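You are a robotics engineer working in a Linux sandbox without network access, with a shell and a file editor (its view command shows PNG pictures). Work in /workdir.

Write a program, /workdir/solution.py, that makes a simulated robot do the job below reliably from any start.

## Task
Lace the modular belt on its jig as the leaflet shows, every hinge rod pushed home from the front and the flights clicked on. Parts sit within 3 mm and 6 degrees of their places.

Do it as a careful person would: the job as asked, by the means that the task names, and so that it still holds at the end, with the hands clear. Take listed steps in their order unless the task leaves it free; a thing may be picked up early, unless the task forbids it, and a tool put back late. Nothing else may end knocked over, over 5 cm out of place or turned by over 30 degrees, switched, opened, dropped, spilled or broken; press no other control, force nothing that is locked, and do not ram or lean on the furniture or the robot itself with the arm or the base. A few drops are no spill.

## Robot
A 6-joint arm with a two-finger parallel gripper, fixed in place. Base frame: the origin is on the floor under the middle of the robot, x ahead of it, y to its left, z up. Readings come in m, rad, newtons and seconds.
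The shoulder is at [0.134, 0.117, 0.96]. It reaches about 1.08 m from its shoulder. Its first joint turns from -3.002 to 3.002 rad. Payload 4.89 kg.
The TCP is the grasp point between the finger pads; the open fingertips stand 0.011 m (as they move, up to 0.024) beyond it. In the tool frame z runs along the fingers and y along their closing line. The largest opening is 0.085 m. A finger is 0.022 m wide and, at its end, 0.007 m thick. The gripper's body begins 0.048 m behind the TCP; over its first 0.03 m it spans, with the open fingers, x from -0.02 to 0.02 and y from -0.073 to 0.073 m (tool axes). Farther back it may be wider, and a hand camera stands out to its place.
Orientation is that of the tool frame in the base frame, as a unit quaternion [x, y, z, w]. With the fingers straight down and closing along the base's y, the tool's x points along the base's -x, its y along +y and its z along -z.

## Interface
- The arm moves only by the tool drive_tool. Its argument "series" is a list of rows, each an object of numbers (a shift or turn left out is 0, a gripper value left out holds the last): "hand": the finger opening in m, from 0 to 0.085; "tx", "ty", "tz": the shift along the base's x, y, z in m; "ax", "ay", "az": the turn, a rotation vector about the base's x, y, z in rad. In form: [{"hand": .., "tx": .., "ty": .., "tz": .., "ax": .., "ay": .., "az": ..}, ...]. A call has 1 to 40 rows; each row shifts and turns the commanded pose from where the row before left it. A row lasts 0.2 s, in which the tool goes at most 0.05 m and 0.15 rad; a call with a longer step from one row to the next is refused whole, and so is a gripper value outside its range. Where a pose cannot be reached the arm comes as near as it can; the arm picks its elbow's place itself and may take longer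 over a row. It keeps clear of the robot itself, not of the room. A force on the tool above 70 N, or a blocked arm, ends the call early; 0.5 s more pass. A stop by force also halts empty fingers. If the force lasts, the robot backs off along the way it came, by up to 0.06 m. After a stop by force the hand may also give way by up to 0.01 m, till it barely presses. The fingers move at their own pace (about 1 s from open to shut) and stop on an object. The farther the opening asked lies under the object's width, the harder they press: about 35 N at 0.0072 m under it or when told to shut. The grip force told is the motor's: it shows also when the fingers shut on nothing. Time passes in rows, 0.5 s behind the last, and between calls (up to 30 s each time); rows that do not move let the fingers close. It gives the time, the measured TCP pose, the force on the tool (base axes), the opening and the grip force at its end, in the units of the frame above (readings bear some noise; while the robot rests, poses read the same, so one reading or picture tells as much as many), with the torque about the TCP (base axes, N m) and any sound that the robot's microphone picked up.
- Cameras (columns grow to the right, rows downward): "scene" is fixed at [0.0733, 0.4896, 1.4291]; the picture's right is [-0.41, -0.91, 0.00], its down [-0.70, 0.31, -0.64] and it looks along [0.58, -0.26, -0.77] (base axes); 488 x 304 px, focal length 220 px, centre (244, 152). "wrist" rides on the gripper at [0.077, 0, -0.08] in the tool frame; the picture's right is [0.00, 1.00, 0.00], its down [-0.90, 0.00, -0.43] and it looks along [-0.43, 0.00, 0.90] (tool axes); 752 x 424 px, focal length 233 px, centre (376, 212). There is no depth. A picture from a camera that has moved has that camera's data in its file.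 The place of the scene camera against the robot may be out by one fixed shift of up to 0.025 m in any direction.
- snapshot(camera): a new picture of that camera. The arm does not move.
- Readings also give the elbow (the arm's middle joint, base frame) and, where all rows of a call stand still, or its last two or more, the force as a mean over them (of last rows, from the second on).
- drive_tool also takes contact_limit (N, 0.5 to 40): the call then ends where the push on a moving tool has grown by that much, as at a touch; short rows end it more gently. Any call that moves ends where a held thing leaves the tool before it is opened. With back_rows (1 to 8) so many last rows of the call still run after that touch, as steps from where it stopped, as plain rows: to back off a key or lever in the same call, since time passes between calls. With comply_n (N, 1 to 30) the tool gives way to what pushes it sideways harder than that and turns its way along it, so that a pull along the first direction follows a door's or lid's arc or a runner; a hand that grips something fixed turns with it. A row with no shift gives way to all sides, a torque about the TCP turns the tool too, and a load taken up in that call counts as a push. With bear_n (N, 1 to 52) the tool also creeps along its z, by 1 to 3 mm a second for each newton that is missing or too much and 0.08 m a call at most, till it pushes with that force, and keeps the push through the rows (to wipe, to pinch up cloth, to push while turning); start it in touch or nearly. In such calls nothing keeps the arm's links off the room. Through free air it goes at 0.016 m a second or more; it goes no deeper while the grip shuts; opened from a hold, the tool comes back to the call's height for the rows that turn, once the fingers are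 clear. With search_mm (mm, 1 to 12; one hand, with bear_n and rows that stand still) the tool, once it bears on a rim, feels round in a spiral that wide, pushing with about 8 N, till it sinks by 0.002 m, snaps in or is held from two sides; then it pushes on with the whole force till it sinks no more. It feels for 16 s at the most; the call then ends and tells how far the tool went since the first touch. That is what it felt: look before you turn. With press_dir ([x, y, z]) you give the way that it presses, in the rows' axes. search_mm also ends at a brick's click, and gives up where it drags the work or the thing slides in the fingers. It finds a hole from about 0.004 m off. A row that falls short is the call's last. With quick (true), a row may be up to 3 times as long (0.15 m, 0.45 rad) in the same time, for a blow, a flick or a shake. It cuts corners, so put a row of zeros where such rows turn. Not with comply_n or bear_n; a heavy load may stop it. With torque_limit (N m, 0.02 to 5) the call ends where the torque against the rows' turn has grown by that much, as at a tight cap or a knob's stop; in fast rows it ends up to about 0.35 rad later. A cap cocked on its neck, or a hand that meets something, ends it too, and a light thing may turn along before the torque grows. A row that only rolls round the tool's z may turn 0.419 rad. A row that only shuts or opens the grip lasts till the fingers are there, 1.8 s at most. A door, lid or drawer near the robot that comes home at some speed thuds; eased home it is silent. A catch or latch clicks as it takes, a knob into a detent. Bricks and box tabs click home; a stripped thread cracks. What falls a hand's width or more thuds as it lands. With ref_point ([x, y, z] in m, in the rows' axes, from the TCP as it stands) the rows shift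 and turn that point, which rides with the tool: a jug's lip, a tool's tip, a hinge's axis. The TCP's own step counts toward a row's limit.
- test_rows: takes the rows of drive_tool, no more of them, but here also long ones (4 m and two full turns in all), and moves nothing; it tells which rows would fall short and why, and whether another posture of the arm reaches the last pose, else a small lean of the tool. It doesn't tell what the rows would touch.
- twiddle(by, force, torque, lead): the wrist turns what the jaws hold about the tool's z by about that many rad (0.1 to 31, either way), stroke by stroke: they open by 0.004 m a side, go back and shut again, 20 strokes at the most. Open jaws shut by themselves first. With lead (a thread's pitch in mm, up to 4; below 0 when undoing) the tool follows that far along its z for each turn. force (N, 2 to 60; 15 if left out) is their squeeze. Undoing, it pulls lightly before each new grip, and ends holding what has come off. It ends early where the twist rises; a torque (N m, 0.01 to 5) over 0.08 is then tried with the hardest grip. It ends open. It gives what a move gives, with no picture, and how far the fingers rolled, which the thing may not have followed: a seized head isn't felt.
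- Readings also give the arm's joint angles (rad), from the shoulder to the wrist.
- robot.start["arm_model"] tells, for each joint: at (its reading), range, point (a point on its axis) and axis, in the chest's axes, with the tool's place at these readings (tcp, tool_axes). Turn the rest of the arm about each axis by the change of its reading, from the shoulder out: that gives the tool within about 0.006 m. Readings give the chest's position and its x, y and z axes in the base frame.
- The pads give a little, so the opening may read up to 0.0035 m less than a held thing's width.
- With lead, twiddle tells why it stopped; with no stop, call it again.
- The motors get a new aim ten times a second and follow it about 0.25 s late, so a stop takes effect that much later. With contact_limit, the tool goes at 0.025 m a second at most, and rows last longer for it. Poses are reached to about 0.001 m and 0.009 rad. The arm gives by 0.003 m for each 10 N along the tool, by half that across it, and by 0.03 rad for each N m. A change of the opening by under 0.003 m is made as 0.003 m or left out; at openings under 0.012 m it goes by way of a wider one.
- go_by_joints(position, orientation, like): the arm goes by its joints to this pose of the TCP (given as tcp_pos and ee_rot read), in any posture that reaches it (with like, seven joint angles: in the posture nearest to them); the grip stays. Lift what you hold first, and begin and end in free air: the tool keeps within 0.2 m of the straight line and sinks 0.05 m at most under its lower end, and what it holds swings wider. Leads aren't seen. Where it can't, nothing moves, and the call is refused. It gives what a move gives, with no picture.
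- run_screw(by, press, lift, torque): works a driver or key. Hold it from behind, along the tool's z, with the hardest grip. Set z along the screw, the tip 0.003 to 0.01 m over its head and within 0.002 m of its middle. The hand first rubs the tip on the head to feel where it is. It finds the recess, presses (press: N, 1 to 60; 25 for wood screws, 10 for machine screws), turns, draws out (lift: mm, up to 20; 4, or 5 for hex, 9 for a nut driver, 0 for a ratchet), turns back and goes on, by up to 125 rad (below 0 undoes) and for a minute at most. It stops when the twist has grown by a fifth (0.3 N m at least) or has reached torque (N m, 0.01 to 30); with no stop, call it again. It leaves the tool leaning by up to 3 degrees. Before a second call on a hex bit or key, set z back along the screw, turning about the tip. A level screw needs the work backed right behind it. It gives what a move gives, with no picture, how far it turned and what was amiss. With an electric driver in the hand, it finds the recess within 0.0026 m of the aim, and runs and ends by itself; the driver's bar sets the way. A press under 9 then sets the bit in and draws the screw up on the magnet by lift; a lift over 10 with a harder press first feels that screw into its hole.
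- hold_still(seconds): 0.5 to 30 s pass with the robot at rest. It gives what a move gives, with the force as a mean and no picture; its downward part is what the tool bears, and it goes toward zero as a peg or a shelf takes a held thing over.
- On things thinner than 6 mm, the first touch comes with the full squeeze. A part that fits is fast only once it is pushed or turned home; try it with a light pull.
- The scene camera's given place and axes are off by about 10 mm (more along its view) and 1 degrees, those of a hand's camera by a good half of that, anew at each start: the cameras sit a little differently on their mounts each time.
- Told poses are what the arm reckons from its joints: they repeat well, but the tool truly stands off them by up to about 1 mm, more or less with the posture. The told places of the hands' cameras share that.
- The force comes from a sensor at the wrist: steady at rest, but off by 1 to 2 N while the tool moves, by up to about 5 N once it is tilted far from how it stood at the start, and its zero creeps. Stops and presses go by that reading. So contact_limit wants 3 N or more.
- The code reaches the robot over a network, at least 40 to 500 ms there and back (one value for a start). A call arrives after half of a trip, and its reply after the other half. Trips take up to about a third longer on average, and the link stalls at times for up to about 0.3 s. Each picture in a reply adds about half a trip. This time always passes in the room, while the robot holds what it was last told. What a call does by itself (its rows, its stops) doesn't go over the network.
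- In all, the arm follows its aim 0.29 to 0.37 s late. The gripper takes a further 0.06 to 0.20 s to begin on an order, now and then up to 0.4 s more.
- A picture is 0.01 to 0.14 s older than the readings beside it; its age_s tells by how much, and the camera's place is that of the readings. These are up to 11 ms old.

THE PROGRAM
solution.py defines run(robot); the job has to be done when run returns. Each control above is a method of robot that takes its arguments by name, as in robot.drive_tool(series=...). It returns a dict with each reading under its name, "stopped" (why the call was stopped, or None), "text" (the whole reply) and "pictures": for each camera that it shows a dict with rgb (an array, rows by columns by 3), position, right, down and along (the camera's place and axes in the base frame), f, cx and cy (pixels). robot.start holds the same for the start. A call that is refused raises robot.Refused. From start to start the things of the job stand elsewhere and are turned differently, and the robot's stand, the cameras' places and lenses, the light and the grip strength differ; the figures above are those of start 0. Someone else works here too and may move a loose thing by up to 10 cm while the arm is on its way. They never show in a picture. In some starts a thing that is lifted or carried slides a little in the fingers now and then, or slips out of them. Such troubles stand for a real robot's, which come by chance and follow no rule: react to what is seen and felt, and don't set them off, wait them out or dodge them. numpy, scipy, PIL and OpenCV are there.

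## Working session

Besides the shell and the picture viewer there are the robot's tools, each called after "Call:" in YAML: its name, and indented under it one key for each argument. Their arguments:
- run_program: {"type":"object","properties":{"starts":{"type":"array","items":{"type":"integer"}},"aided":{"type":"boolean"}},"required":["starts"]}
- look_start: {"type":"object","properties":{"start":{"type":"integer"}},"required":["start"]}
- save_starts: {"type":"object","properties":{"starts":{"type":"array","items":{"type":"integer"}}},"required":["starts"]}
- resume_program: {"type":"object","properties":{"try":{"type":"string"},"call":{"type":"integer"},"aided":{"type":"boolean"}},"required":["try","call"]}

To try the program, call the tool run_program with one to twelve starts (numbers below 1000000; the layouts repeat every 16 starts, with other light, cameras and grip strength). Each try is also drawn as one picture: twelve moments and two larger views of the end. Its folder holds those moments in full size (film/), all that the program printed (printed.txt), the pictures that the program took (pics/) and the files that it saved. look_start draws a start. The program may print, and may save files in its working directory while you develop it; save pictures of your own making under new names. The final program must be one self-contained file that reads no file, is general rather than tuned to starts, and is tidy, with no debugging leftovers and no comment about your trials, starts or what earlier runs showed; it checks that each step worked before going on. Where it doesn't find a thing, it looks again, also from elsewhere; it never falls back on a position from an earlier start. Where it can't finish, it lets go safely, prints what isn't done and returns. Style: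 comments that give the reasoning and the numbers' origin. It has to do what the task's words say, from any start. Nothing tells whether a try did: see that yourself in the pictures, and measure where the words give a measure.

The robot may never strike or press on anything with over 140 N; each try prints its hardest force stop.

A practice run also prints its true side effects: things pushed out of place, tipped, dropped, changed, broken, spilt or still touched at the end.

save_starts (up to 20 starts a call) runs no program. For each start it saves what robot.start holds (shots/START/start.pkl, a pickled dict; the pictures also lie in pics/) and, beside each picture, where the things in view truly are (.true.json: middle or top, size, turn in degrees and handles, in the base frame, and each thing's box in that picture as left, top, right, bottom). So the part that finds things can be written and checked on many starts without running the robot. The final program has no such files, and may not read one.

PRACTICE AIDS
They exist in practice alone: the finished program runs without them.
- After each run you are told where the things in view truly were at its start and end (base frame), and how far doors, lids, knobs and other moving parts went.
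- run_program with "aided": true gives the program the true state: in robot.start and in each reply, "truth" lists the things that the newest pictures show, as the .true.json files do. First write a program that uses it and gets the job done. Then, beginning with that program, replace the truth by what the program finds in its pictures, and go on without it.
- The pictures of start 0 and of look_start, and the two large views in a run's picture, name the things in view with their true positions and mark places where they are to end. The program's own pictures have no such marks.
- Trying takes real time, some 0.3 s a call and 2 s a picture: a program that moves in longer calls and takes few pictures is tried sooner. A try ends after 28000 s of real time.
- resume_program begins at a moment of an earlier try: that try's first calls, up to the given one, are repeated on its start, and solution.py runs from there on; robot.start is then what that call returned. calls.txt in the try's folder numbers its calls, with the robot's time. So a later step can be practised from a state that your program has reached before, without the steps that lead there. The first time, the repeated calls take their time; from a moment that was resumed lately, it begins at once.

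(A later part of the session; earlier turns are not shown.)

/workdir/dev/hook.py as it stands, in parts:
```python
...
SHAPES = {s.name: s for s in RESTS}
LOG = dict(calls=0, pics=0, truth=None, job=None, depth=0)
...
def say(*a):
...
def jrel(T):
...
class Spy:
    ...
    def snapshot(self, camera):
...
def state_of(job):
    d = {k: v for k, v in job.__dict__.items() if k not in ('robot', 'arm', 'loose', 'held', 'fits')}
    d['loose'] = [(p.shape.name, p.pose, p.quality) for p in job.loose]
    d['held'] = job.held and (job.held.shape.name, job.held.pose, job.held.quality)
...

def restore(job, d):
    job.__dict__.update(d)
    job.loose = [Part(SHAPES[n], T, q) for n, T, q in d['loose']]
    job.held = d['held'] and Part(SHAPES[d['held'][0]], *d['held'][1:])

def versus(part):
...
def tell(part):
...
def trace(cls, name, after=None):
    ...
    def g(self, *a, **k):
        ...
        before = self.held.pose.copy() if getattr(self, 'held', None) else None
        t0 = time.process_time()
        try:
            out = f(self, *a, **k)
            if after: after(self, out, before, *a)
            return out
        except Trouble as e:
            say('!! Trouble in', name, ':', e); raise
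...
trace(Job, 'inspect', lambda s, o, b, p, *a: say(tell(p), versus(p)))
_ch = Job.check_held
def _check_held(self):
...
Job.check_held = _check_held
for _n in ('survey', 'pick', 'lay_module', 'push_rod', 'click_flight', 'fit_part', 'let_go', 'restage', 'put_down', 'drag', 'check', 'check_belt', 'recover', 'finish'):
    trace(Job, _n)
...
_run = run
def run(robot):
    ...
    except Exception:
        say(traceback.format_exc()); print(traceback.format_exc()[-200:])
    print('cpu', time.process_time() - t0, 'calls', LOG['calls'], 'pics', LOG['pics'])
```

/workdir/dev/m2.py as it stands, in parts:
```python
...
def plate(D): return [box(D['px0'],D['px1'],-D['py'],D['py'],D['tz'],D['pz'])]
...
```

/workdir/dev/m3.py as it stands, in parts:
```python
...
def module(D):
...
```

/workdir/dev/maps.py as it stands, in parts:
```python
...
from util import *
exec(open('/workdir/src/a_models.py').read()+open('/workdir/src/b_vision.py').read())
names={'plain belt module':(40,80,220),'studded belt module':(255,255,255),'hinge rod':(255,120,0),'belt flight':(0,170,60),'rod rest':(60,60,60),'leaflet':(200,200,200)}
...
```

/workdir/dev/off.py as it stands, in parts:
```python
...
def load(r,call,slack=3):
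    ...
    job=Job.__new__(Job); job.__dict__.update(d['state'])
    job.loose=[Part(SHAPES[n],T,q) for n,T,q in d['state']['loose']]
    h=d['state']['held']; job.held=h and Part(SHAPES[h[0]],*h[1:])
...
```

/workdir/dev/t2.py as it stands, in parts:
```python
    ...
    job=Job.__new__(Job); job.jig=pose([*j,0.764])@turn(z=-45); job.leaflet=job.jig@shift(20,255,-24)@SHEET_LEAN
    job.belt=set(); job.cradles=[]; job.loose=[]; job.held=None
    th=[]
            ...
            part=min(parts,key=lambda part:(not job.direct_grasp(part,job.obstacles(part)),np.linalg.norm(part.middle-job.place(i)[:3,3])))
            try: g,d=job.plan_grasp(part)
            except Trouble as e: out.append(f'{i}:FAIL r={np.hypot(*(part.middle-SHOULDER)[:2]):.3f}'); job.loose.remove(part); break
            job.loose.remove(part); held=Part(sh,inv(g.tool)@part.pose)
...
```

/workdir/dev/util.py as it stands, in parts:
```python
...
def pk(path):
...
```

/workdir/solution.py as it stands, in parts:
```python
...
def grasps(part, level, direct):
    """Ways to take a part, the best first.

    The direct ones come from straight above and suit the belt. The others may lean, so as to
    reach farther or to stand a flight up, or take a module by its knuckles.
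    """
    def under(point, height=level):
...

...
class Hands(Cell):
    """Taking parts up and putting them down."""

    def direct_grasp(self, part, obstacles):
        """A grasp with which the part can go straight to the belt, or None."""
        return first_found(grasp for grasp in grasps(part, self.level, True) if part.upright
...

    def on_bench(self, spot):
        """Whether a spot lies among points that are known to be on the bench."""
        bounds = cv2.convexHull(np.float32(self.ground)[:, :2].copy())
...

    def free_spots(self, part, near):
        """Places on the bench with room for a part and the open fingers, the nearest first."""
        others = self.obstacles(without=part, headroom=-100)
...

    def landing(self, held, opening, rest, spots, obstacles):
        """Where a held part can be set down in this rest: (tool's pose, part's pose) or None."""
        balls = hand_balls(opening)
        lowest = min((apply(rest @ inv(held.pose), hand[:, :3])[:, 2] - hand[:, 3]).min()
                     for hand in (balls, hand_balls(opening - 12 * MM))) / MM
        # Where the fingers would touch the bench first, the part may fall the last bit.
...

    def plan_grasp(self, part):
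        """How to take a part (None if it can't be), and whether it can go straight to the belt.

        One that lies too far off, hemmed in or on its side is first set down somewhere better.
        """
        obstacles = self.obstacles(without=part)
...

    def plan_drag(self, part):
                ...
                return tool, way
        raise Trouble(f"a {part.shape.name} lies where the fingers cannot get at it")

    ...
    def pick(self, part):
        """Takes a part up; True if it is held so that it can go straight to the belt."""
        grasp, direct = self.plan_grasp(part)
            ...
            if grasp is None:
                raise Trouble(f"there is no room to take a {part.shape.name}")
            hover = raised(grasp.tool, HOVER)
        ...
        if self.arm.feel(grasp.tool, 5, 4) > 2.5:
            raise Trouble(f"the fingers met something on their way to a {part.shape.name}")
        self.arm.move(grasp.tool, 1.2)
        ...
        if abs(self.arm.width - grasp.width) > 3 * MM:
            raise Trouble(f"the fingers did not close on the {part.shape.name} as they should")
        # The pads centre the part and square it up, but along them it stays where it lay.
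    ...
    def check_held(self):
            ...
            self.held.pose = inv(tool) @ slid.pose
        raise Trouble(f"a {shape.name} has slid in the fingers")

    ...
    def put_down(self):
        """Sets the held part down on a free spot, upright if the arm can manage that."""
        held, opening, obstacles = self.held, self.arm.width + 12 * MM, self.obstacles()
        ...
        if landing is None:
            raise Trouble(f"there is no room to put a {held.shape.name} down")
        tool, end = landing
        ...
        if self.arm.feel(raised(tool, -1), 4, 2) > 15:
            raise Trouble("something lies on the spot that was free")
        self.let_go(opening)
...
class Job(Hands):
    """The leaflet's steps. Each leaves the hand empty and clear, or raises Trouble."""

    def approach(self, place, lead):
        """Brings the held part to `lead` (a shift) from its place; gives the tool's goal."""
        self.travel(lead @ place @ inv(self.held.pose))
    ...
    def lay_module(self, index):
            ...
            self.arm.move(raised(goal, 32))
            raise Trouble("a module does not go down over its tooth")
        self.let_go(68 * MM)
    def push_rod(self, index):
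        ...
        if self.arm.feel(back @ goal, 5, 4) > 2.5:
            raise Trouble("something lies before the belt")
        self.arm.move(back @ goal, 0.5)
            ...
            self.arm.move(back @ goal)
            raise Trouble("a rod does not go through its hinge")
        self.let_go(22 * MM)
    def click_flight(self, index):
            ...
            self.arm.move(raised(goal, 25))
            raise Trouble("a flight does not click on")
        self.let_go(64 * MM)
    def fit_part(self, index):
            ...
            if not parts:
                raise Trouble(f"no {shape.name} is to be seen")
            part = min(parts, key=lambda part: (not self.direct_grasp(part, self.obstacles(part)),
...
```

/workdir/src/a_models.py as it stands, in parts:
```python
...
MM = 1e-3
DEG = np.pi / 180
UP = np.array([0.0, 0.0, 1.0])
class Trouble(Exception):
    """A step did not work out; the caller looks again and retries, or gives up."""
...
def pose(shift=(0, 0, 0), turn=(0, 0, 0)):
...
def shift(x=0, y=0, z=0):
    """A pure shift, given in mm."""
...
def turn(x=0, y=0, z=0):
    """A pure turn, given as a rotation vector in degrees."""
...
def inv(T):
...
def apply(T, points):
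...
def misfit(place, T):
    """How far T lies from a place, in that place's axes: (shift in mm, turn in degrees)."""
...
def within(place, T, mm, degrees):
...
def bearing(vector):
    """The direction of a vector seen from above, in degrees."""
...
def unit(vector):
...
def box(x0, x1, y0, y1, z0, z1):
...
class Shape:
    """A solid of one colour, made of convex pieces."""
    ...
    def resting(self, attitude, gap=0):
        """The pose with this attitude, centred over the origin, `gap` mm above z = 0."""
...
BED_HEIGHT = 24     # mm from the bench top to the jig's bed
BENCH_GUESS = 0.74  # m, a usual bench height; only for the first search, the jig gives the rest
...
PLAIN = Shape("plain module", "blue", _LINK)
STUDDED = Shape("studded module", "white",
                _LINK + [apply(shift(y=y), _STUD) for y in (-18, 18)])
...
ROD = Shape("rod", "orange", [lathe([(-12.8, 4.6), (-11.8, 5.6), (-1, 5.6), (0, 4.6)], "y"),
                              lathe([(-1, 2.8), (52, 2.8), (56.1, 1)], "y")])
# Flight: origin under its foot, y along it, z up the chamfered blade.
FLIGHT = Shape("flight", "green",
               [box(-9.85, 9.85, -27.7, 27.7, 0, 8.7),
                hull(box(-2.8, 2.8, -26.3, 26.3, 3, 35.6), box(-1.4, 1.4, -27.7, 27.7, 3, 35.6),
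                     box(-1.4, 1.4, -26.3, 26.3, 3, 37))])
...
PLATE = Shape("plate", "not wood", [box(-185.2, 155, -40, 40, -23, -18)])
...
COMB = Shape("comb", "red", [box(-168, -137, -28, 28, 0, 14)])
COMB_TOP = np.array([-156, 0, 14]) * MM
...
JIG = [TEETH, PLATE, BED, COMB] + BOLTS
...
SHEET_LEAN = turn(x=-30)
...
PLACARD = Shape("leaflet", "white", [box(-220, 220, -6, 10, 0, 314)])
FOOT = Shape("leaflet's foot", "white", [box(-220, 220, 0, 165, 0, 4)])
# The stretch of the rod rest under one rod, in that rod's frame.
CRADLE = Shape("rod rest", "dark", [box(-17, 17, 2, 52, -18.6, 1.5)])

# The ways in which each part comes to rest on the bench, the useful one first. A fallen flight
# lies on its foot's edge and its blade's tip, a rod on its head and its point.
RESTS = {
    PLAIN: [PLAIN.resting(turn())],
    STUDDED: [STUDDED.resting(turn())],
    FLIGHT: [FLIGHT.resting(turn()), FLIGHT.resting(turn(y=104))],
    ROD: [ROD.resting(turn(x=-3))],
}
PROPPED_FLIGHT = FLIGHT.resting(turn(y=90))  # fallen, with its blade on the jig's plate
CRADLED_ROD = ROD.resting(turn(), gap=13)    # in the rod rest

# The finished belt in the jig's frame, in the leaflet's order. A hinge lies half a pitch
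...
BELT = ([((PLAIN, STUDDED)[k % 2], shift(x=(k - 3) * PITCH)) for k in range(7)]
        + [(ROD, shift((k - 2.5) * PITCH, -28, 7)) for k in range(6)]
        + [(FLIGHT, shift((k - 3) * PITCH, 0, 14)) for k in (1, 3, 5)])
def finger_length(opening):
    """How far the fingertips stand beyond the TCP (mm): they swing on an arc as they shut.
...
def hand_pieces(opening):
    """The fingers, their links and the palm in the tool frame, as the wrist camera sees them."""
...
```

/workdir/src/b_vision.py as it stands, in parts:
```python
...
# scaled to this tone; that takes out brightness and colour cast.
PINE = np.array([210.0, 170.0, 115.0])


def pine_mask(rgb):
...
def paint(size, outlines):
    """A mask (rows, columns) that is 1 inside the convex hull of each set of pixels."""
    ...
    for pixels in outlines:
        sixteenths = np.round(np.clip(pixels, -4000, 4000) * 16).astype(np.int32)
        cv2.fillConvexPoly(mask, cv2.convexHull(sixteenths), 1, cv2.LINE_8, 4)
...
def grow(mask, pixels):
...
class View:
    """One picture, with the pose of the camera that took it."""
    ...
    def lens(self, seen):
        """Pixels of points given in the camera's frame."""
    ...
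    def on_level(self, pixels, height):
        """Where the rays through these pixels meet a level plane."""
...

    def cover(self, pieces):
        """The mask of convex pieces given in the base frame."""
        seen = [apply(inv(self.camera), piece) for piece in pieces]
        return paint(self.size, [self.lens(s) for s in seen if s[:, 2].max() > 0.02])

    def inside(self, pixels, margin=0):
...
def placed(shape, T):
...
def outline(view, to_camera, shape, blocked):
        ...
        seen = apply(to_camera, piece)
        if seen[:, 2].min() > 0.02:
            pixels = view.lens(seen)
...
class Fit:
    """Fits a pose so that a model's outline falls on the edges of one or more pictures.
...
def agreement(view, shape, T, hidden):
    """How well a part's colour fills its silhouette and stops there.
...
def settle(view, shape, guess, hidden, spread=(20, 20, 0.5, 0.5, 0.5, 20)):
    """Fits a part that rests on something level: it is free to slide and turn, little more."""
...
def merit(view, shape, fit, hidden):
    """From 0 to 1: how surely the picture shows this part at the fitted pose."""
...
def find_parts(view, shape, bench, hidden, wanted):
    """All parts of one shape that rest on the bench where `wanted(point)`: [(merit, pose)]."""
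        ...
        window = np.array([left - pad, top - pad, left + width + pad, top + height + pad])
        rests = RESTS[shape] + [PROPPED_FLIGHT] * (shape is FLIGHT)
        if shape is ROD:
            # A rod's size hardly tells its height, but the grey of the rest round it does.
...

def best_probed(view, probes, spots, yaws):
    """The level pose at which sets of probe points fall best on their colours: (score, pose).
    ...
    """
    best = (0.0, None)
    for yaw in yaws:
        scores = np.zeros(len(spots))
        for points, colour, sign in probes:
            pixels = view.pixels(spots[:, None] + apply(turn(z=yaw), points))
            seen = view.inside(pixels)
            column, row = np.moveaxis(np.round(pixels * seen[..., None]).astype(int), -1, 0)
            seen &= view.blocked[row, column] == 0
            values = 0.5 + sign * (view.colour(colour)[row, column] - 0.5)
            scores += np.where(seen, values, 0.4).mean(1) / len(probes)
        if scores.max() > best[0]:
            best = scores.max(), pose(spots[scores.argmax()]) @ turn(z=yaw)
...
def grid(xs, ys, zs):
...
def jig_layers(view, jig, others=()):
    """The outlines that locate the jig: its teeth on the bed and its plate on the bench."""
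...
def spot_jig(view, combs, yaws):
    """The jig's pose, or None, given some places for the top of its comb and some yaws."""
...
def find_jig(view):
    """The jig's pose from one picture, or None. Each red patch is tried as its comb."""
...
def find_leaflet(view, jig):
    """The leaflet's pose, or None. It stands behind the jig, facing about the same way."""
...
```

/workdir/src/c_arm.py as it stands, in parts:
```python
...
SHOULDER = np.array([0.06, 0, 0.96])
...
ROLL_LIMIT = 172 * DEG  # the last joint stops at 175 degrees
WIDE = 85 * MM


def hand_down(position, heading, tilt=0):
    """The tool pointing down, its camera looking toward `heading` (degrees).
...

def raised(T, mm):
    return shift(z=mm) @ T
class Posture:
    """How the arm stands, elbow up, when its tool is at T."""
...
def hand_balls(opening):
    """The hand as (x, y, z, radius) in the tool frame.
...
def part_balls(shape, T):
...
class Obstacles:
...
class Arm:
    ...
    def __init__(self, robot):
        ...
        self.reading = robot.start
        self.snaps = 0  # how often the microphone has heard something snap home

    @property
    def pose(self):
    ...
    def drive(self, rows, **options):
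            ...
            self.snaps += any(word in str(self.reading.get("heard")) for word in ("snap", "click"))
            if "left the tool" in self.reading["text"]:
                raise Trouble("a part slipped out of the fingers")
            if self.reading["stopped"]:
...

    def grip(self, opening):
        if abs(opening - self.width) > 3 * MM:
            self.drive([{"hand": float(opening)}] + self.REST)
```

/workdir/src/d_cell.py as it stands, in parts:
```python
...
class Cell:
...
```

View /tmp/a.png

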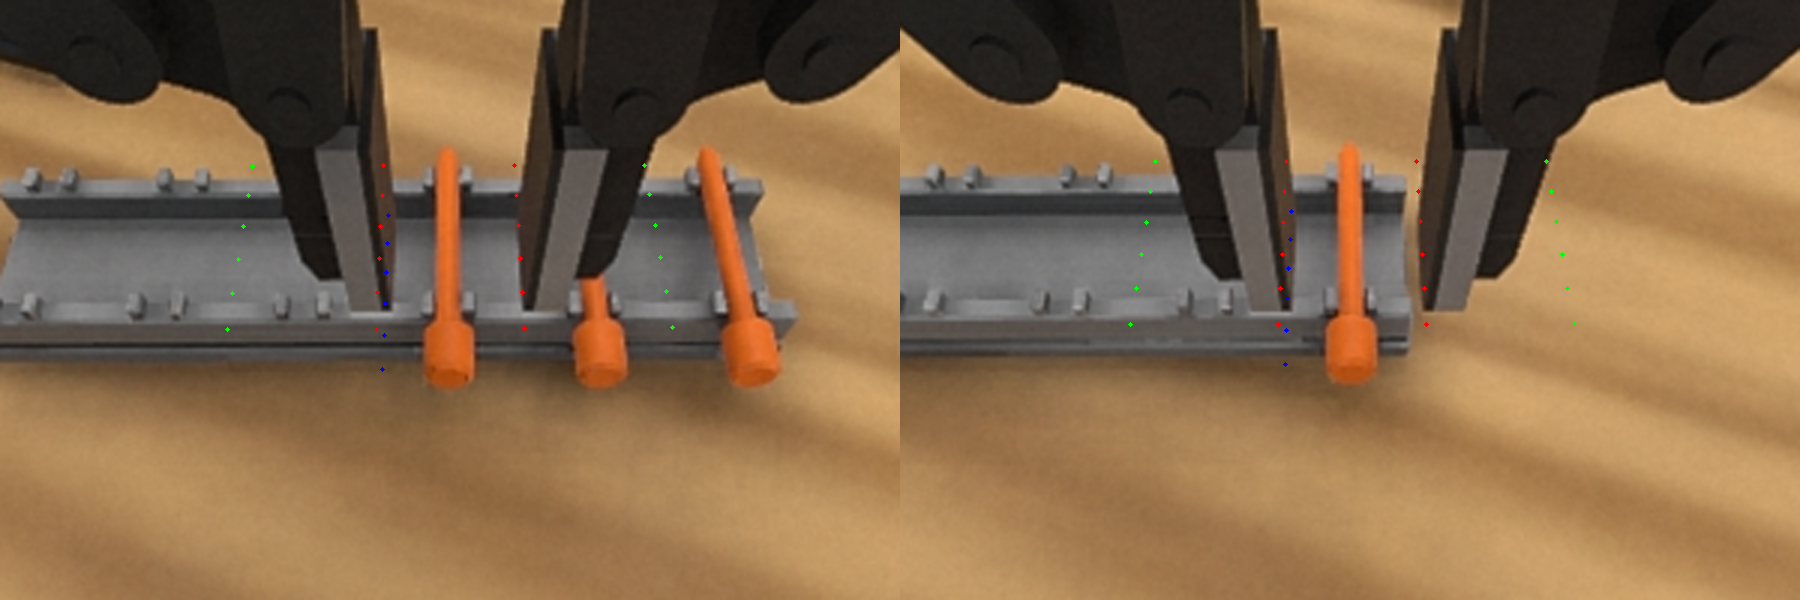

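```bash
cd /workdir && python3 - <<'EOF'
p='src/b_vision.py'; s=open(p).read()
s=s.replace('''        seen = [apply(inv(self.camera), piece) for piece in pieces]
        return paint(self.size, [self.lens(s) for s in seen if s[:, 2].max() > 0.02])
''','''        outlines = []
        for piece in pieces:
            seen = apply(inv(self.camera), piece)
            # What reaches behind the lens is cut off just before it.
            ahead, behind = seen[seen[:, 2] > NEAR], seen[seen[:, 2] <= NEAR][:, None]
            cuts = ahead + (behind - ahead) * (ahead[:, 2:] - NEAR) / (ahead - behind)[..., 2:]
            if len(ahead):
                outlines.append(self.lens(np.vstack([ahead, cuts.reshape(-1, 3)])))
        return paint(self.size, outlines)
''')
s=s.replace('''PINE = np.array([210.0, 170.0, 115.0])
''','''PINE = np.array([210.0, 170.0, 115.0])
NEAR = 20 * MM  # nothing nearer to the lens than this is drawn
''')
s=s.replace("np.clip(pixels, -4000, 4000)","np.clip(pixels, -20000, 20000)").replace("if seen[:, 2].min() > 0.02:","if seen[:, 2].min() > NEAR:")
open(p,'w').write(s)
EOF
cat > /tmp/v.py <<'EOF'
exec(open('/workdir/dev/off.py').read())
HEAD=Shape('h','orange',ROD.pieces[:1])
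def hid(job,v,i):
    sh=BELT[i][0]
    over=[] if sh is FLIGHT else [j for j in job.belt if j!=i and BELT[j][0] is not ROD or j!=i and sh is not ROD]
    ps=[p for j in over if BELT[j][0] is not ROD for p in placed(BELT[j][0],job.place(j))]+placed(COMB,job.jig)
    return v.blocked|grow(v.cover(ps),1)
res={}
for s in (2,3,12,14,17,11,9):
    r=f'/workdir/runs/014_start{s}'; prev=set(); files=sorted(glob.glob(r+'/s*.pkl'))
    for f in files:
        d=pk(f); new=d['state']['belt']-prev; prev=set(d['state']['belt'])
        final=f==files[-2] and len(prev)==16
        if not new and not final: continue
        job,v=load(r,int(f[-7:-4]))
        for i in (range(16) if final else new):
            sh,T=BELT[i][0],job.place(i); h=hid(job,v,i)
            if sh is ROD:
                fit=Fit([(v,HEAD,h)],T,T,(1,4,0.5,0,0,0)); res.setdefault(('rod',final),[]).append([fit.support,fit.count,*fit.moved[:2],agreement(v,HEAD,fit.pose,h)[0]])
            else:
                row=[]
                for D in (shift(),shift(y=6),turn(z=20),shift(x=40 if i<6 and not final else 0,y=0 if i<6 and not final else 15)):
                    fit=Fit([(v,sh,h)],T@D,T,(1,1,1,1,1,1),(3,2,1.5)); a=agreement(v,sh,T@D,h); row+=[a[0],fit.support]
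                res.setdefault((sh.name,final),[]).append(row+[a[2]])
for k,x in res.items():
    x=np.array(x); print(k,len(x)); print('  min',x.min(0)); print('  med',np.median(x,0)); print('  max',x.max(0))
EOF
python3 /tmp/v.py
```

```text
('plain module', False) 28
  min [0.93 0.88 0.77 0.09 0.79 0.06 0.05 0.   0.84]
  med [0.98 0.93 0.81 0.13 0.82 0.08 0.15 0.   1.  ]
  max [0.99 0.97 0.85 0.41 0.86 0.11 0.64 0.05 1.  ]
('studded module', False) 21
  min [0.97 0.59 0.87 0.05 0.94 0.05 0.69 0.   1.  ]
  med [0.99 0.63 0.89 0.17 0.95 0.12 0.74 0.11 1.  ]
  max [1.   0.72 0.93 0.28 0.97 0.16 0.83 0.22 1.  ]
('rod', False) 42
  min [ 0.87 23.   -0.75 -1.15  0.93]
  med [ 1.   27.    0.66 -0.08  0.97]
  max [ 1.   30.    1.82  0.33  1.  ]
('flight', False) 19
  min [0.91 0.72 0.82 0.46 0.79 0.14 0.69 0.4  0.95]
  med [0.93 0.88 0.84 0.56 0.81 0.19 0.72 0.49 0.96]
  max [0.95 0.94 0.85 0.59 0.82 0.28 0.74 0.54 0.97]
('plain module', True) 20
  min [0.92 0.5  0.85 0.12 0.87 0.1  0.68 0.   0.3 ]
  med [0.94 0.84 0.88 0.26 0.94 0.3  0.77 0.   0.63]
  max [0.97 0.96 0.98 0.95 0.97 0.7  0.95 0.11 0.65]
('studded module', True) 15
  min [0.74 0.55 0.71 0.   0.8  0.21 0.34 0.   0.1 ]
  med [0.84 0.71 0.77 0.32 0.87 0.31 0.47 0.   0.16]
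  max [0.87 0.8  0.84 0.52 0.93 0.46 0.51 0.   0.2 ]
('rod', True) 30
  min [ 0.95 20.   -0.64 -1.34  0.96]
  med [ 1.   22.    0.59 -0.56  0.98]
  max [ 1.   24.    1.55 -0.03  1.  ]
('flight', True) 15
  min [0.73 0.94 0.67 0.61 0.5  0.11 0.58 0.31 0.24]
  med [0.83 0.99 0.83 0.86 0.61 0.15 0.71 0.42 0.43]
  max [0.86 1.   0.88 1.   0.79 0.2  0.85 0.57 1.  ]
```

```bash
cd /workdir && python3 - <<'EOF'
p='src/a_models.py'; s=open(p).read()
s=s.replace('''# The stretch of the rod rest under one rod, in that rod's frame.
CRADLE = Shape("rod rest", "dark", [box(-17, 17, 2, 52, -18.6, 1.5)])

# The ways in which each part comes to rest on the bench, the useful one first. A fallen flight
# lies on its foot's edge and its blade's tip, a rod on its head and its point.
RESTS = {
    PLAIN: [PLAIN.resting(turn())],
    STUDDED: [STUDDED.resting(turn())],
    FLIGHT: [FLIGHT.resting(turn()), FLIGHT.resting(turn(y=104))],
    ROD: [ROD.resting(turn(x=-3))],
}
PROPPED_FLIGHT = FLIGHT.resting(turn(y=90))  # fallen, with its blade on the jig's plate
CRADLED_ROD = ROD.resting(turn(), gap=13)    # in the rod rest
''','''# The stretch of the rod rest under one rod, in that rod's frame: floor, rails and their posts.
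CRADLE = Shape("rod rest", "dark", [box(-17, 17, 2, 48, -18.6, -14)] + [
    box(-x, x, y, y + 6, -18.6, top) for y in (2, 42) for x, top in ((17, -2.8), (7, 1.5))])
# What the hand needs free round the belt: all that stands higher than a module on the bench.
WORKROOM = Shape("room to work", None, [box(-165, 165, -120, 60, -3, 100)])

# The ways in which a part can be set down: the useful one, then those halfway from upside down.
# A fallen flight lies on its foot's edge and its blade's tip, a rod on its head and its point.
RESTS = {shape: [shape.resting(attitude) for attitude in attitudes] for shape, attitudes in (
    (PLAIN, (turn(), turn(x=90), turn(x=-90))), (STUDDED, (turn(), turn(x=90), turn(x=-90))),
    (ROD, (turn(x=-3),)), (FLIGHT, (turn(), turn(y=104), turn(y=-104))))}
# A flight may also lie with its blade on the jig's plate, or stand on that blade.
FLIGHT_LIES = [FLIGHT.resting(turn(y=angle)) for angle in (0, 104, 90, 180)]
CRADLED_ROD = ROD.resting(turn(), gap=13)
''')
s=s.replace('''# Flight: origin under''','''HEAD = Shape("rod's head", "orange", ROD.pieces[:1])
# Flight: origin under''')
open(p,'w').write(s)

p='src/b_vision.py'; s=open(p).read()
s=s.replace('''        rests = RESTS[shape] + [PROPPED_FLIGHT] * (shape is FLIGHT)
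''','''        rests = FLIGHT_LIES if shape is FLIGHT else RESTS[shape][:1]
''')
s=s.replace('''    def cover(self, pieces):''','''    def lookup(self, image, points, otherwise):
        """An image's values where these points appear, `otherwise` outside the picture."""
        pixels = self.pixels(points)
        seen = self.inside(pixels)
        column, row = np.moveaxis(np.round(pixels * seen[..., None]).astype(int), -1, 0)
        return np.where(seen, image[row, column], otherwise)

    def cover(self, pieces):''')
s=s.replace('''    best = (0.0, None)
    for yaw in yaws:
        scores = np.zeros(len(spots))
        for points, colour, sign in probes:
            pixels = view.pixels(spots[:, None] + apply(turn(z=yaw), points))
            seen = view.inside(pixels)
            column, row = np.moveaxis(np.round(pixels * seen[..., None]).astype(int), -1, 0)
            seen &= view.blocked[row, column] == 0
            values = 0.5 + sign * (view.colour(colour)[row, column] - 0.5)
            scores += np.where(seen, values, 0.4).mean(1) / len(probes)
''','''    best = (0.0, None)
    probes = [(points, np.where(view.blocked, 0.4, 0.5 + sign * (view.colour(colour) - 0.5)))
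              for points, colour, sign in probes]
    for yaw in yaws:
        scores = np.mean([view.lookup(image, spots[:, None] + apply(turn(z=yaw), points), 0.4).mean(1)
                          for points, image in probes], 0)
''')
s=s.replace('''def best_probed(view''','''def guess_stray(sights, shape, cloud):
    """Rough poses, the best first, at which a part falls on its colour in all the pictures.

    Many random poses round the likeliest points of `cloud` each feel their own way uphill.
    """
    def likeness(points):
        return np.mean([view.lookup(image, points, 0) for view, image in signs], 0)

    def score(spots, turns):
        return likeness(spots[:, None] + inner @ turns.as_matrix().transpose(0, 2, 1)).mean(1)

    signs = [(view, cv2.GaussianBlur((2 * view.colour(shape.colour) - 1) * (hidden == 0), (0, 0), 1))
             for view, hidden in sights]
    weights = np.maximum(likeness(cloud) - 0.2, 0) ** 2
    if not weights.any():
        return []
    dice = np.random.default_rng(0)
    chords = np.vstack([dice.choice(piece, (100 // len(shape.pieces), 2)) for piece in shape.pieces])
    share = dice.uniform(0.1, 0.9, (len(chords), 1))
    inner = chords[:, 0] * share + chords[:, 1] * (1 - share) - shape.middle
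    spots = dice.choice(cloud, 1500, p=weights / weights.sum())
    turns = Rotation.from_quat(dice.normal(size=(1500, 4)))
    scores = score(spots, turns)
    for rounds, stride, kept in ((16, 4, 400), (40, 2, 120), (60, 1, 120)):  # strides in mm
        for _ in range(rounds):
            steps = dice.normal(size=(2, len(spots), 3)) * stride
            new_spots, new_turns = spots + steps[0] * MM, Rotation.from_rotvec(steps[1] / 30) * turns
            new_scores = score(new_spots, new_turns)
            up = new_scores > scores
            spots[up], turns[up], scores[up] = new_spots[up], new_turns[up], new_scores[up]
        best = np.argsort(-scores)[:kept]
        spots, turns, scores = spots[best], turns[best], scores[best]
    return [pose(spot, vector) @ pose(-shape.middle) for spot, vector in zip(spots, turns.as_rotvec())]


def find_stray(sights, shape, cloud):
    """A part that lies any way up among these points: (merit, pose), or None.

    `sights` lists (view, mask of the pixels that tell nothing) from several sides.
    """
    layers = [(view, shape, hidden) for view, hidden in sights]
    tried, found = [], []
    for T in guess_stray(sights, shape, cloud):
        if len(tried) < 10 and not any(look_alike(shape, other, T, 5) for other in tried):
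            tried.append(T)
            fit = Fit(layers, T, pose(apply(T, shape.middle)), (8, 8, 8, 15, 15, 15),
                      (8, 6, 4, 3, 2, 2, 1.5))
            filled, spilt, _ = np.median([agreement(view, shape, fit.pose, hidden)
                                          for view, hidden in sights], 0)
            found.append((fit.count * (filled - spilt), fit.support * (filled - spilt), fit.pose))
    return max(found, key=lambda result: result[0])[1:] if found else None


def look_alike(shape, one, other, mm):
    """Whether each piece at one pose has a piece at the other within so many mm."""
    middles = np.array([piece.mean(0) for piece in shape.pieces])
    if len(middles) < 3:
        # Two middles in a line say too little; a flight's ends and a rod's point add to them.
        middles = np.vstack([middles, shape.middle * [1, 0, 1] + np.outer([shape.low[1], shape.high[1]], [0, 1, 0])])
    gaps = np.linalg.norm(apply(one, middles)[:, None] - apply(other, middles), axis=2)
    return gaps.min(1).max() < mm * MM


def best_probed(view''')
open(p,'w').write(s)

p='src/c_arm.py'; s=open(p).read()
s=s.replace('''WIDE = 85 * MM
''','''WIDE = 85 * MM
LENS = np.array([77, 0, -80]) * MM  # the wrist camera's place in the tool frame
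''')
s=s.replace('''def raised(T, mm):''','''def vantages(spot, distance, heading, slant):
    """Tool poses that show a spot from so many mm away, the best first.

    Best is to look toward `heading`, `slant` degrees off the vertical. The line of sight runs
    15 degrees off the tool's axis, through the part of the picture that the hand leaves free.
    """
    sight = apply(turn(y=-15), UP)
    wanted = apply(turn(z=heading) @ turn(y=180 - slant), UP)
    choices = []
    for aside, tilt in itertools.product(range(-180, 180, 30), range(-60, 31, 15)):
        T = hand_down(spot, heading + aside, tilt) @ pose(-LENS - distance * MM * sight)
        miss = np.linalg.norm(T[:3, :3] @ sight - wanted) / DEG
        choices.append((miss + abs(tilt) / 4 + abs(aside) / 15, T))
    return [T for _, T in sorted(choices, key=lambda choice: choice[0])]


def raised(T, mm):''')
s=s.replace('''        self.snaps = 0  # how often the microphone has heard something snap home
''','''        self.snaps = 0  # how often the microphone has heard something snap home
        self.holds = 0  # the width of the part in the fingers
''')
s=s.replace('''            if "left the tool" in self.reading["text"]:
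                raise''','''            if "left the tool" in self.reading["text"] or self.width < self.holds - 3 * MM:
                self.holds = 0
                raise''')
s=s.replace('''    def grip(self, opening):
''','''    def grip(self, opening):
        self.holds = 0
''')
open(p,'w').write(s)
EOF
cat > src/d_cell.py <<'EOF'
# --------------------------------------------------------------------- knowing the bench

HEADROOM = 33  # mm; with a route's margin the hand passes over a standing flight it hasn't seen
SURE = 0.6     # the merit from which a sight counts; a clear one has 0.8 or more


class Part:
    """A part's pose and how sure that is; `studied` if it was measured from several sides."""

    def __init__(self, shape, T, quality=1.0, studied=False):
        self.shape, self.pose, self.quality, self.studied = shape, T, quality, studied

    @property
    def middle(self):
        return apply(self.pose, self.shape.middle)

    @property
    def upright(self):
        """Within a few degrees of the way in which it goes into the belt."""
        return abs(self.pose[2, 1]) < 0.1 if self.shape is ROD else self.pose[2, 2] > 0.997


def first_found(results):
    return next((result for result in results if result is not None), None)


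class Cell:
    """The arm, its camera, and what they have found out about the bench."""

    def __init__(self, robot):
        self.robot, self.arm = robot, Arm(robot)
        self.mount = np.eye(4)  # the wrist camera's true pose, from its told one
        self.jig = self.leaflet = None
        self.loose = []    # parts that lie about
        self.cradles = []  # poses of the rod rest's stretches
        self.belt = set()  # the entries of BELT that are in place
        self.ground = []   # points that are known to lie on the bench
        self.shunned = []  # points near which nothing is to be put down
        self.held = None   # the part in the fingers, with its pose in the tool frame

    @property
    def level(self):
        """The height of the bench top."""
        return BENCH_GUESS if self.jig is None else self.jig[2, 3] - BED_HEIGHT * MM

    def place(self, index):
        return self.jig @ BELT[index][1]

    def bench_spot(self, x, y):
        """A point on the bench top, given in the jig's frame (mm)."""
        return apply(self.jig, np.array([x, y, -BED_HEIGHT]) * MM)

    def fixtures(self):
        """The jig, the belt so far and the leaflet, as (shape, pose)."""
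        solids = [] if self.jig is None else [(shape, self.jig) for shape in JIG]
        if self.leaflet is not None:
            solids += [(PLACARD, self.leaflet), (FOOT, self.leaflet @ inv(SHEET_LEAN))]
        return solids + [(BELT[index][0], self.place(index)) for index in self.belt]

    def solids(self, without=None):
        """All that is known to be on the bench."""
        return (self.fixtures() + [(CRADLE, T) for T in self.cradles]
                + [(part.shape, part.pose) for part in self.loose if part is not without])

    def obstacles(self, without=None, headroom=0):
        return Obstacles(self.level + headroom * MM, self.solids(without))

    def route(self, goals):
        """The way to the first of these tool poses that the arm can get to, or None."""
        obstacles, balls = self.obstacles(headroom=HEADROOM), hand_balls(self.arm.width)
        if self.held:
            balls = np.vstack([balls, part_balls(self.held.shape, self.held.pose)])
        return first_found(plan_route(self.arm.pose, goal, obstacles, balls) for goal in goals)

    def travel(self, goal):
        legs = self.route([goal])
        if legs is None:
            raise Trouble("there is no clear way for the arm")
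        self.arm.follow(legs)

    def look(self, slack=3):
        """A new wrist picture, with the hand masked out and `slack` pixels round it."""
        view = View(self.robot.snapshot(camera="wrist")["pictures"]["wrist"], self.mount)
        hand = [apply(self.arm.pose, piece) for piece in hand_pieces(self.arm.width)]
        view.blocked = grow(view.cover(hand), slack)
        return view

    def views(self, stations, slack=3):
        """Yields a picture from each station in reach; a station lists tool poses that will do."""
        for station in stations:
            legs = self.route(station)
            if legs:
                self.arm.follow(legs)
                yield self.look(slack)

    def station(self, x, y, z, heading=90, tilt=0):
        """A station in the jig's frame (mm and degrees); heading 90 looks to the back."""
        return [self.jig @ hand_down(np.array([x, y, z]) * MM, heading, tilt)]

    def survey(self):
        """Finds the jig and the leaflet, and calibrates the camera's mount."""
        self.arm.grip(WIDE)
        # Uncalibrated, the camera may see its own fingers 14 pixels from where they belong.
        self.jig = first_found(find_jig(view) for view in self.views(self.overviews(), 14))
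        if self.jig is None:
            raise Trouble("the jig is nowhere to be seen")
        self.locate_leaflet(14)
        self.calibrate()
        self.locate_leaflet()
        self.ground = [*apply(self.jig, PLATE.corners),
                       *apply(self.leaflet, grid((-212, 212), [0], [0]))]

    def overviews(self):
        """Stations from which to seek the jig: first toward the bench's wood, then all round.

        They keep to the robot's side of the bench, above the height of the leaflet.
        """
        scene = View(self.robot.start["pictures"]["scene"])
        wood = scene.on_level(np.argwhere(scene.pine)[:, ::-1], BENCH_GUESS) - SHOULDER
        wood = wood[np.hypot(*wood[:, :2].T) < 1.1]
        ahead = bearing(np.median(wood, 0)) if len(wood) else 0
        for tilt, aside in itertools.product((25, 10), (0, 25, -25, 60, -60, 100, -100)):
            spot = apply(turn(z=ahead + aside), [0.53, 0, 0.1]) + SHOULDER
            yield [hand_down(spot, ahead + aside, tilt)]

    def locate_leaflet(self, slack=3):
        """The leaflet is the one tall thing within the arm's reach."""
        stations = [self.station(x, -90, 220, tilt=35) for x in (0, -120, 120)]
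        seen = first_found(find_leaflet(view, self.jig) for view in self.views(stations, slack))
        if seen is None and self.leaflet is None:
            raise Trouble("the leaflet is nowhere to be seen")
        self.leaflet = self.leaflet if seen is None else seen

    def calibrate(self):
        """Fits the jig's pose and the camera's mount to close pictures from several sides.

        Turning the hand shows the mount's sideways errors, tilting it the one along the tool.
        """
        stations = [self.station(*station) for station in (
            (0, 0, 130, 90), (0, -10, 80, 90, 25), (-40, 0, 80, 180), (-20, 0, 80, 180, -25),
            (0, 20, 80, 90, -25), (20, 0, 80, 0, -25), (40, 0, 80, 0))]
        near = range(-21, 22, 3)
        combs = apply(self.jig, COMB_TOP) + grid(near, near, range(-15, 16, 5))
        yaws = bearing(self.jig[:, 0]) + np.arange(-3, 4)
        sights = [(view, spot_jig(view, combs, yaws)) for view in self.views(stations, 14)]
        sights = [(view, jig) for view, jig in sights if jig is not None]
        if len(sights) < 4:
            raise Trouble("the jig was seen from too few sides to calibrate the camera")
        # First the mount's shift alone: each sight of the jig is off by it, turned as the
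        # camera was. That brings all outlines near enough their edges for one joint fit.
        slopes = np.vstack([np.c_[np.eye(3), -view.camera[:3, :3]] for view, _ in sights])
        offsets = np.concatenate([jig[:3, 3] - self.jig[:3, 3] for _, jig in sights])
        moved = np.linalg.lstsq(np.vstack([slopes, 0.1 * np.eye(6)]), np.r_[offsets, np.zeros(6)],
                                rcond=None)[0]
        guess = pose(self.jig[:3, 3] + moved[:3]) @ turn(z=bearing(sights[0][1][:, 0]))
        for view, _ in sights:
            view.camera = view.camera @ pose(moved[3:])
        fit = Fit([layer for view, _ in sights for layer in jig_layers(view, guess)], guess, guess,
                  (10, 10, 10, 0.1, 0.1, 2), (6, 5, 4, 3, 2, 2, 1.5), (8, 8, 8, 1, 1, 1))
        if fit.support < 0.5:
            raise Trouble("the pictures of the jig do not agree")
        self.jig, self.mount = fit.pose, self.mount @ pose(moved[3:]) @ fit.mount

    def mask(self, view, solids, spare=2):
        """The pixels of the hand and of these solids, with some to spare."""
        pieces = [piece for shape, T in solids for piece in placed(shape, T)]
        return view.blocked | grow(view.cover(pieces), spare)

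    def hidden(self, view):
        """The pixels in which one picture cannot tell a loose part; the plate is dark and low."""
        return self.mask(view, [(shape, T) for shape, T in self.fixtures() if shape is not PLATE])

    def missing(self, shape):
        """How many parts of this shape the belt still lacks."""
        return sum(BELT[index][0] is shape for index in range(len(BELT)) if index not in self.belt)

    def note_parts(self, view, shapes):
        """Adds the parts in this picture to the loose ones; the clearer sight of each counts."""
        def wanted(spot):
            # Farther off than 50 degrees from straight down, another station sees it better.
            off = spot - view.camera[:3, 3]
            return np.hypot(*off[:2]) < -1.2 * off[2] and np.linalg.norm(spot - SHOULDER) < 1.15

        hidden = self.hidden(view)
        for shape in shapes:
            for quality, T in find_parts(view, shape, self.level, hidden, wanted):
                part = Part(shape, T, quality)
                twins = [other for other in self.loose if other.shape is shape
                         and np.linalg.norm(other.middle - part.middle) < 22 * MM]
                if all(other.quality < quality for other in twins):
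                    self.loose = [other for other in self.loose if other not in twins] + [part]

    def take_stock(self):
        """Looks the bench over, outward from the jig, until all missing parts have been seen."""
        def best(shape):
            parts = [part for part in self.loose if part.shape is shape]
            return sorted(parts, key=lambda part: -part.quality)[:self.missing(shape)]

        shapes = [shape for shape in RESTS if self.missing(shape)]
        # One picture covers some 500 by 250 mm.
        spots = ((0, -40), (280, -60), (250, 150), (0, 150), (-270, 160), (-290, -40), (-480, 50),
                 (-450, 270), (-260, 350), (-130, 80), (130, 80), (300, 330), (480, 120),
                 (450, -130), (130, -160), (-140, -160))
        stations = (vantages(self.bench_spot(*spot), 250, bearing(self.jig[:, 1]), 15)
                    for spot in spots)
        for view in self.views(stations):
            self.note_parts(view, shapes)
            if all(sum(part.quality > SURE for part in best(shape)) == self.missing(shape)
                   for shape in shapes):
                break
        self.loose = [part for shape in shapes for part in best(shape)]
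        self.ground += [part.middle for part in self.loose if part.quality > 0.7]
        cradles = [part.pose for part in self.loose if part.shape is ROD and not part.studied
                   and part.middle[2] > self.level + 12 * MM]
        new = [T for T in cradles if not any(within(old, T, 8, 10) for old in self.cradles)]
        # Several rods that have all moved show that their rest has.
        if len(new) == len(cradles) > 1:
            self.cradles = cradles

    def inspect(self, part):
        """Measures a loose part afresh from where the hand is; it may have been moved."""
        view = self.look()
        hidden = self.hidden(view)
        fit = settle(view, part.shape, part.pose, hidden)
        sights = [(merit(view, part.shape, fit, hidden), fit.pose)]
        if sights[0][0] < 0.8:
            sights += find_parts(view, part.shape, self.level, hidden,
                                 lambda spot: np.hypot(*(spot - part.middle)[:2]) < 20 * MM)
        part.quality, T = max(sights, key=lambda sight: sight[0])
        if part.quality < SURE:
            raise Trouble(f"a {part.shape.name} is no longer where it was")
        part.pose = T

    def study(self, shape, spot):
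        """Seeks a part within 90 mm of a spot from three sides, and adds it to the loose ones.

        A part that fell may lie any way up, on the jig or on other parts.
        """
        spot = np.r_[spot[:2], self.level + 20 * MM]
        # The leaflet has pictures of all the parts; bare steel passes for white.
        alike = [(other, T) for other, T in self.solids() if other.colour == shape.colour
                 or other in (PLACARD, FOOT) or (other is CRADLE and shape is STUDDED)]
        stations = (vantages(spot, 170, bearing(spot - SHOULDER) + side, 30)
                    for side in (0, 120, -120))
        sights = [(view, self.mask(view, alike, 1)) for view in self.views(stations)]
        near = range(-90, 91, 4)
        found = len(sights) > 1 and find_stray(sights, shape,
                                               spot + grid(near, near, range(-16, 50, 4)))
        if not found or found[0] < 0.3:
            return
        T = found[1]
        if shape is ROD:
            # A rod looks the same however it is rolled; its x is taken to be level.
            across = unit(np.cross(T[:3, 1], UP + [1e-6, 0, 0]))
            T[:3, :3] = np.stack([across, T[:3, 1], np.cross(across, T[:3, 1])], 1)
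        self.loose.append(Part(shape, T, studied=True))

    def restock(self):
        """After a trouble: studies the parts in doubt, then accounts for all the others."""
        doubtful = [part for part in self.loose if part.quality < SURE]
        known = [part for part in self.loose if part not in doubtful]
        self.loose = list(known)
        for part in doubtful:
            self.study(part.shape, part.middle)
        self.loose = [part for part in self.loose if part.studied]
        self.take_stock()
        for part in [part for part in self.loose if not part.studied]:
            if not any(old.shape is part.shape and look_alike(old.shape, old.pose, part.pose, 7)
                       for old in known):
                self.loose.remove(part)
                self.study(part.shape, part.middle)
        hideouts = [self.bench_spot(x, 0) for x in (0, -130, 130)]
        for shape, spot in itertools.product(RESTS, hideouts + [T[:3, 3] for T in self.cradles[1::3]]):
            if sum(part.shape is shape for part in self.loose) < self.missing(shape):
                self.study(shape, spot)

    def seated(self, view, index):
        """How far a part of the belt lies from its place (mm), or None if it isn't seen there."""
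        shape, place = BELT[index][0], self.place(index)
        over = [(BELT[other][0], self.place(other)) for other in self.belt
                if other != index and BELT[other][0] is not ROD and shape is not FLIGHT]
        hidden = self.mask(view, over + [(COMB, self.jig)], 1)
        if shape is ROD:
            shape = HEAD
            fit = Fit([(view, shape, hidden)], place, place, (1, 4, 0.5, 0, 0, 0), (9, 6, 4, 2, 1.5))
        else:
            fit = Fit([(view, shape, hidden)], place, place, (1,) * 6, (3, 2, 1.5))
        filled, _, _ = agreement(view, shape, fit.pose, hidden)
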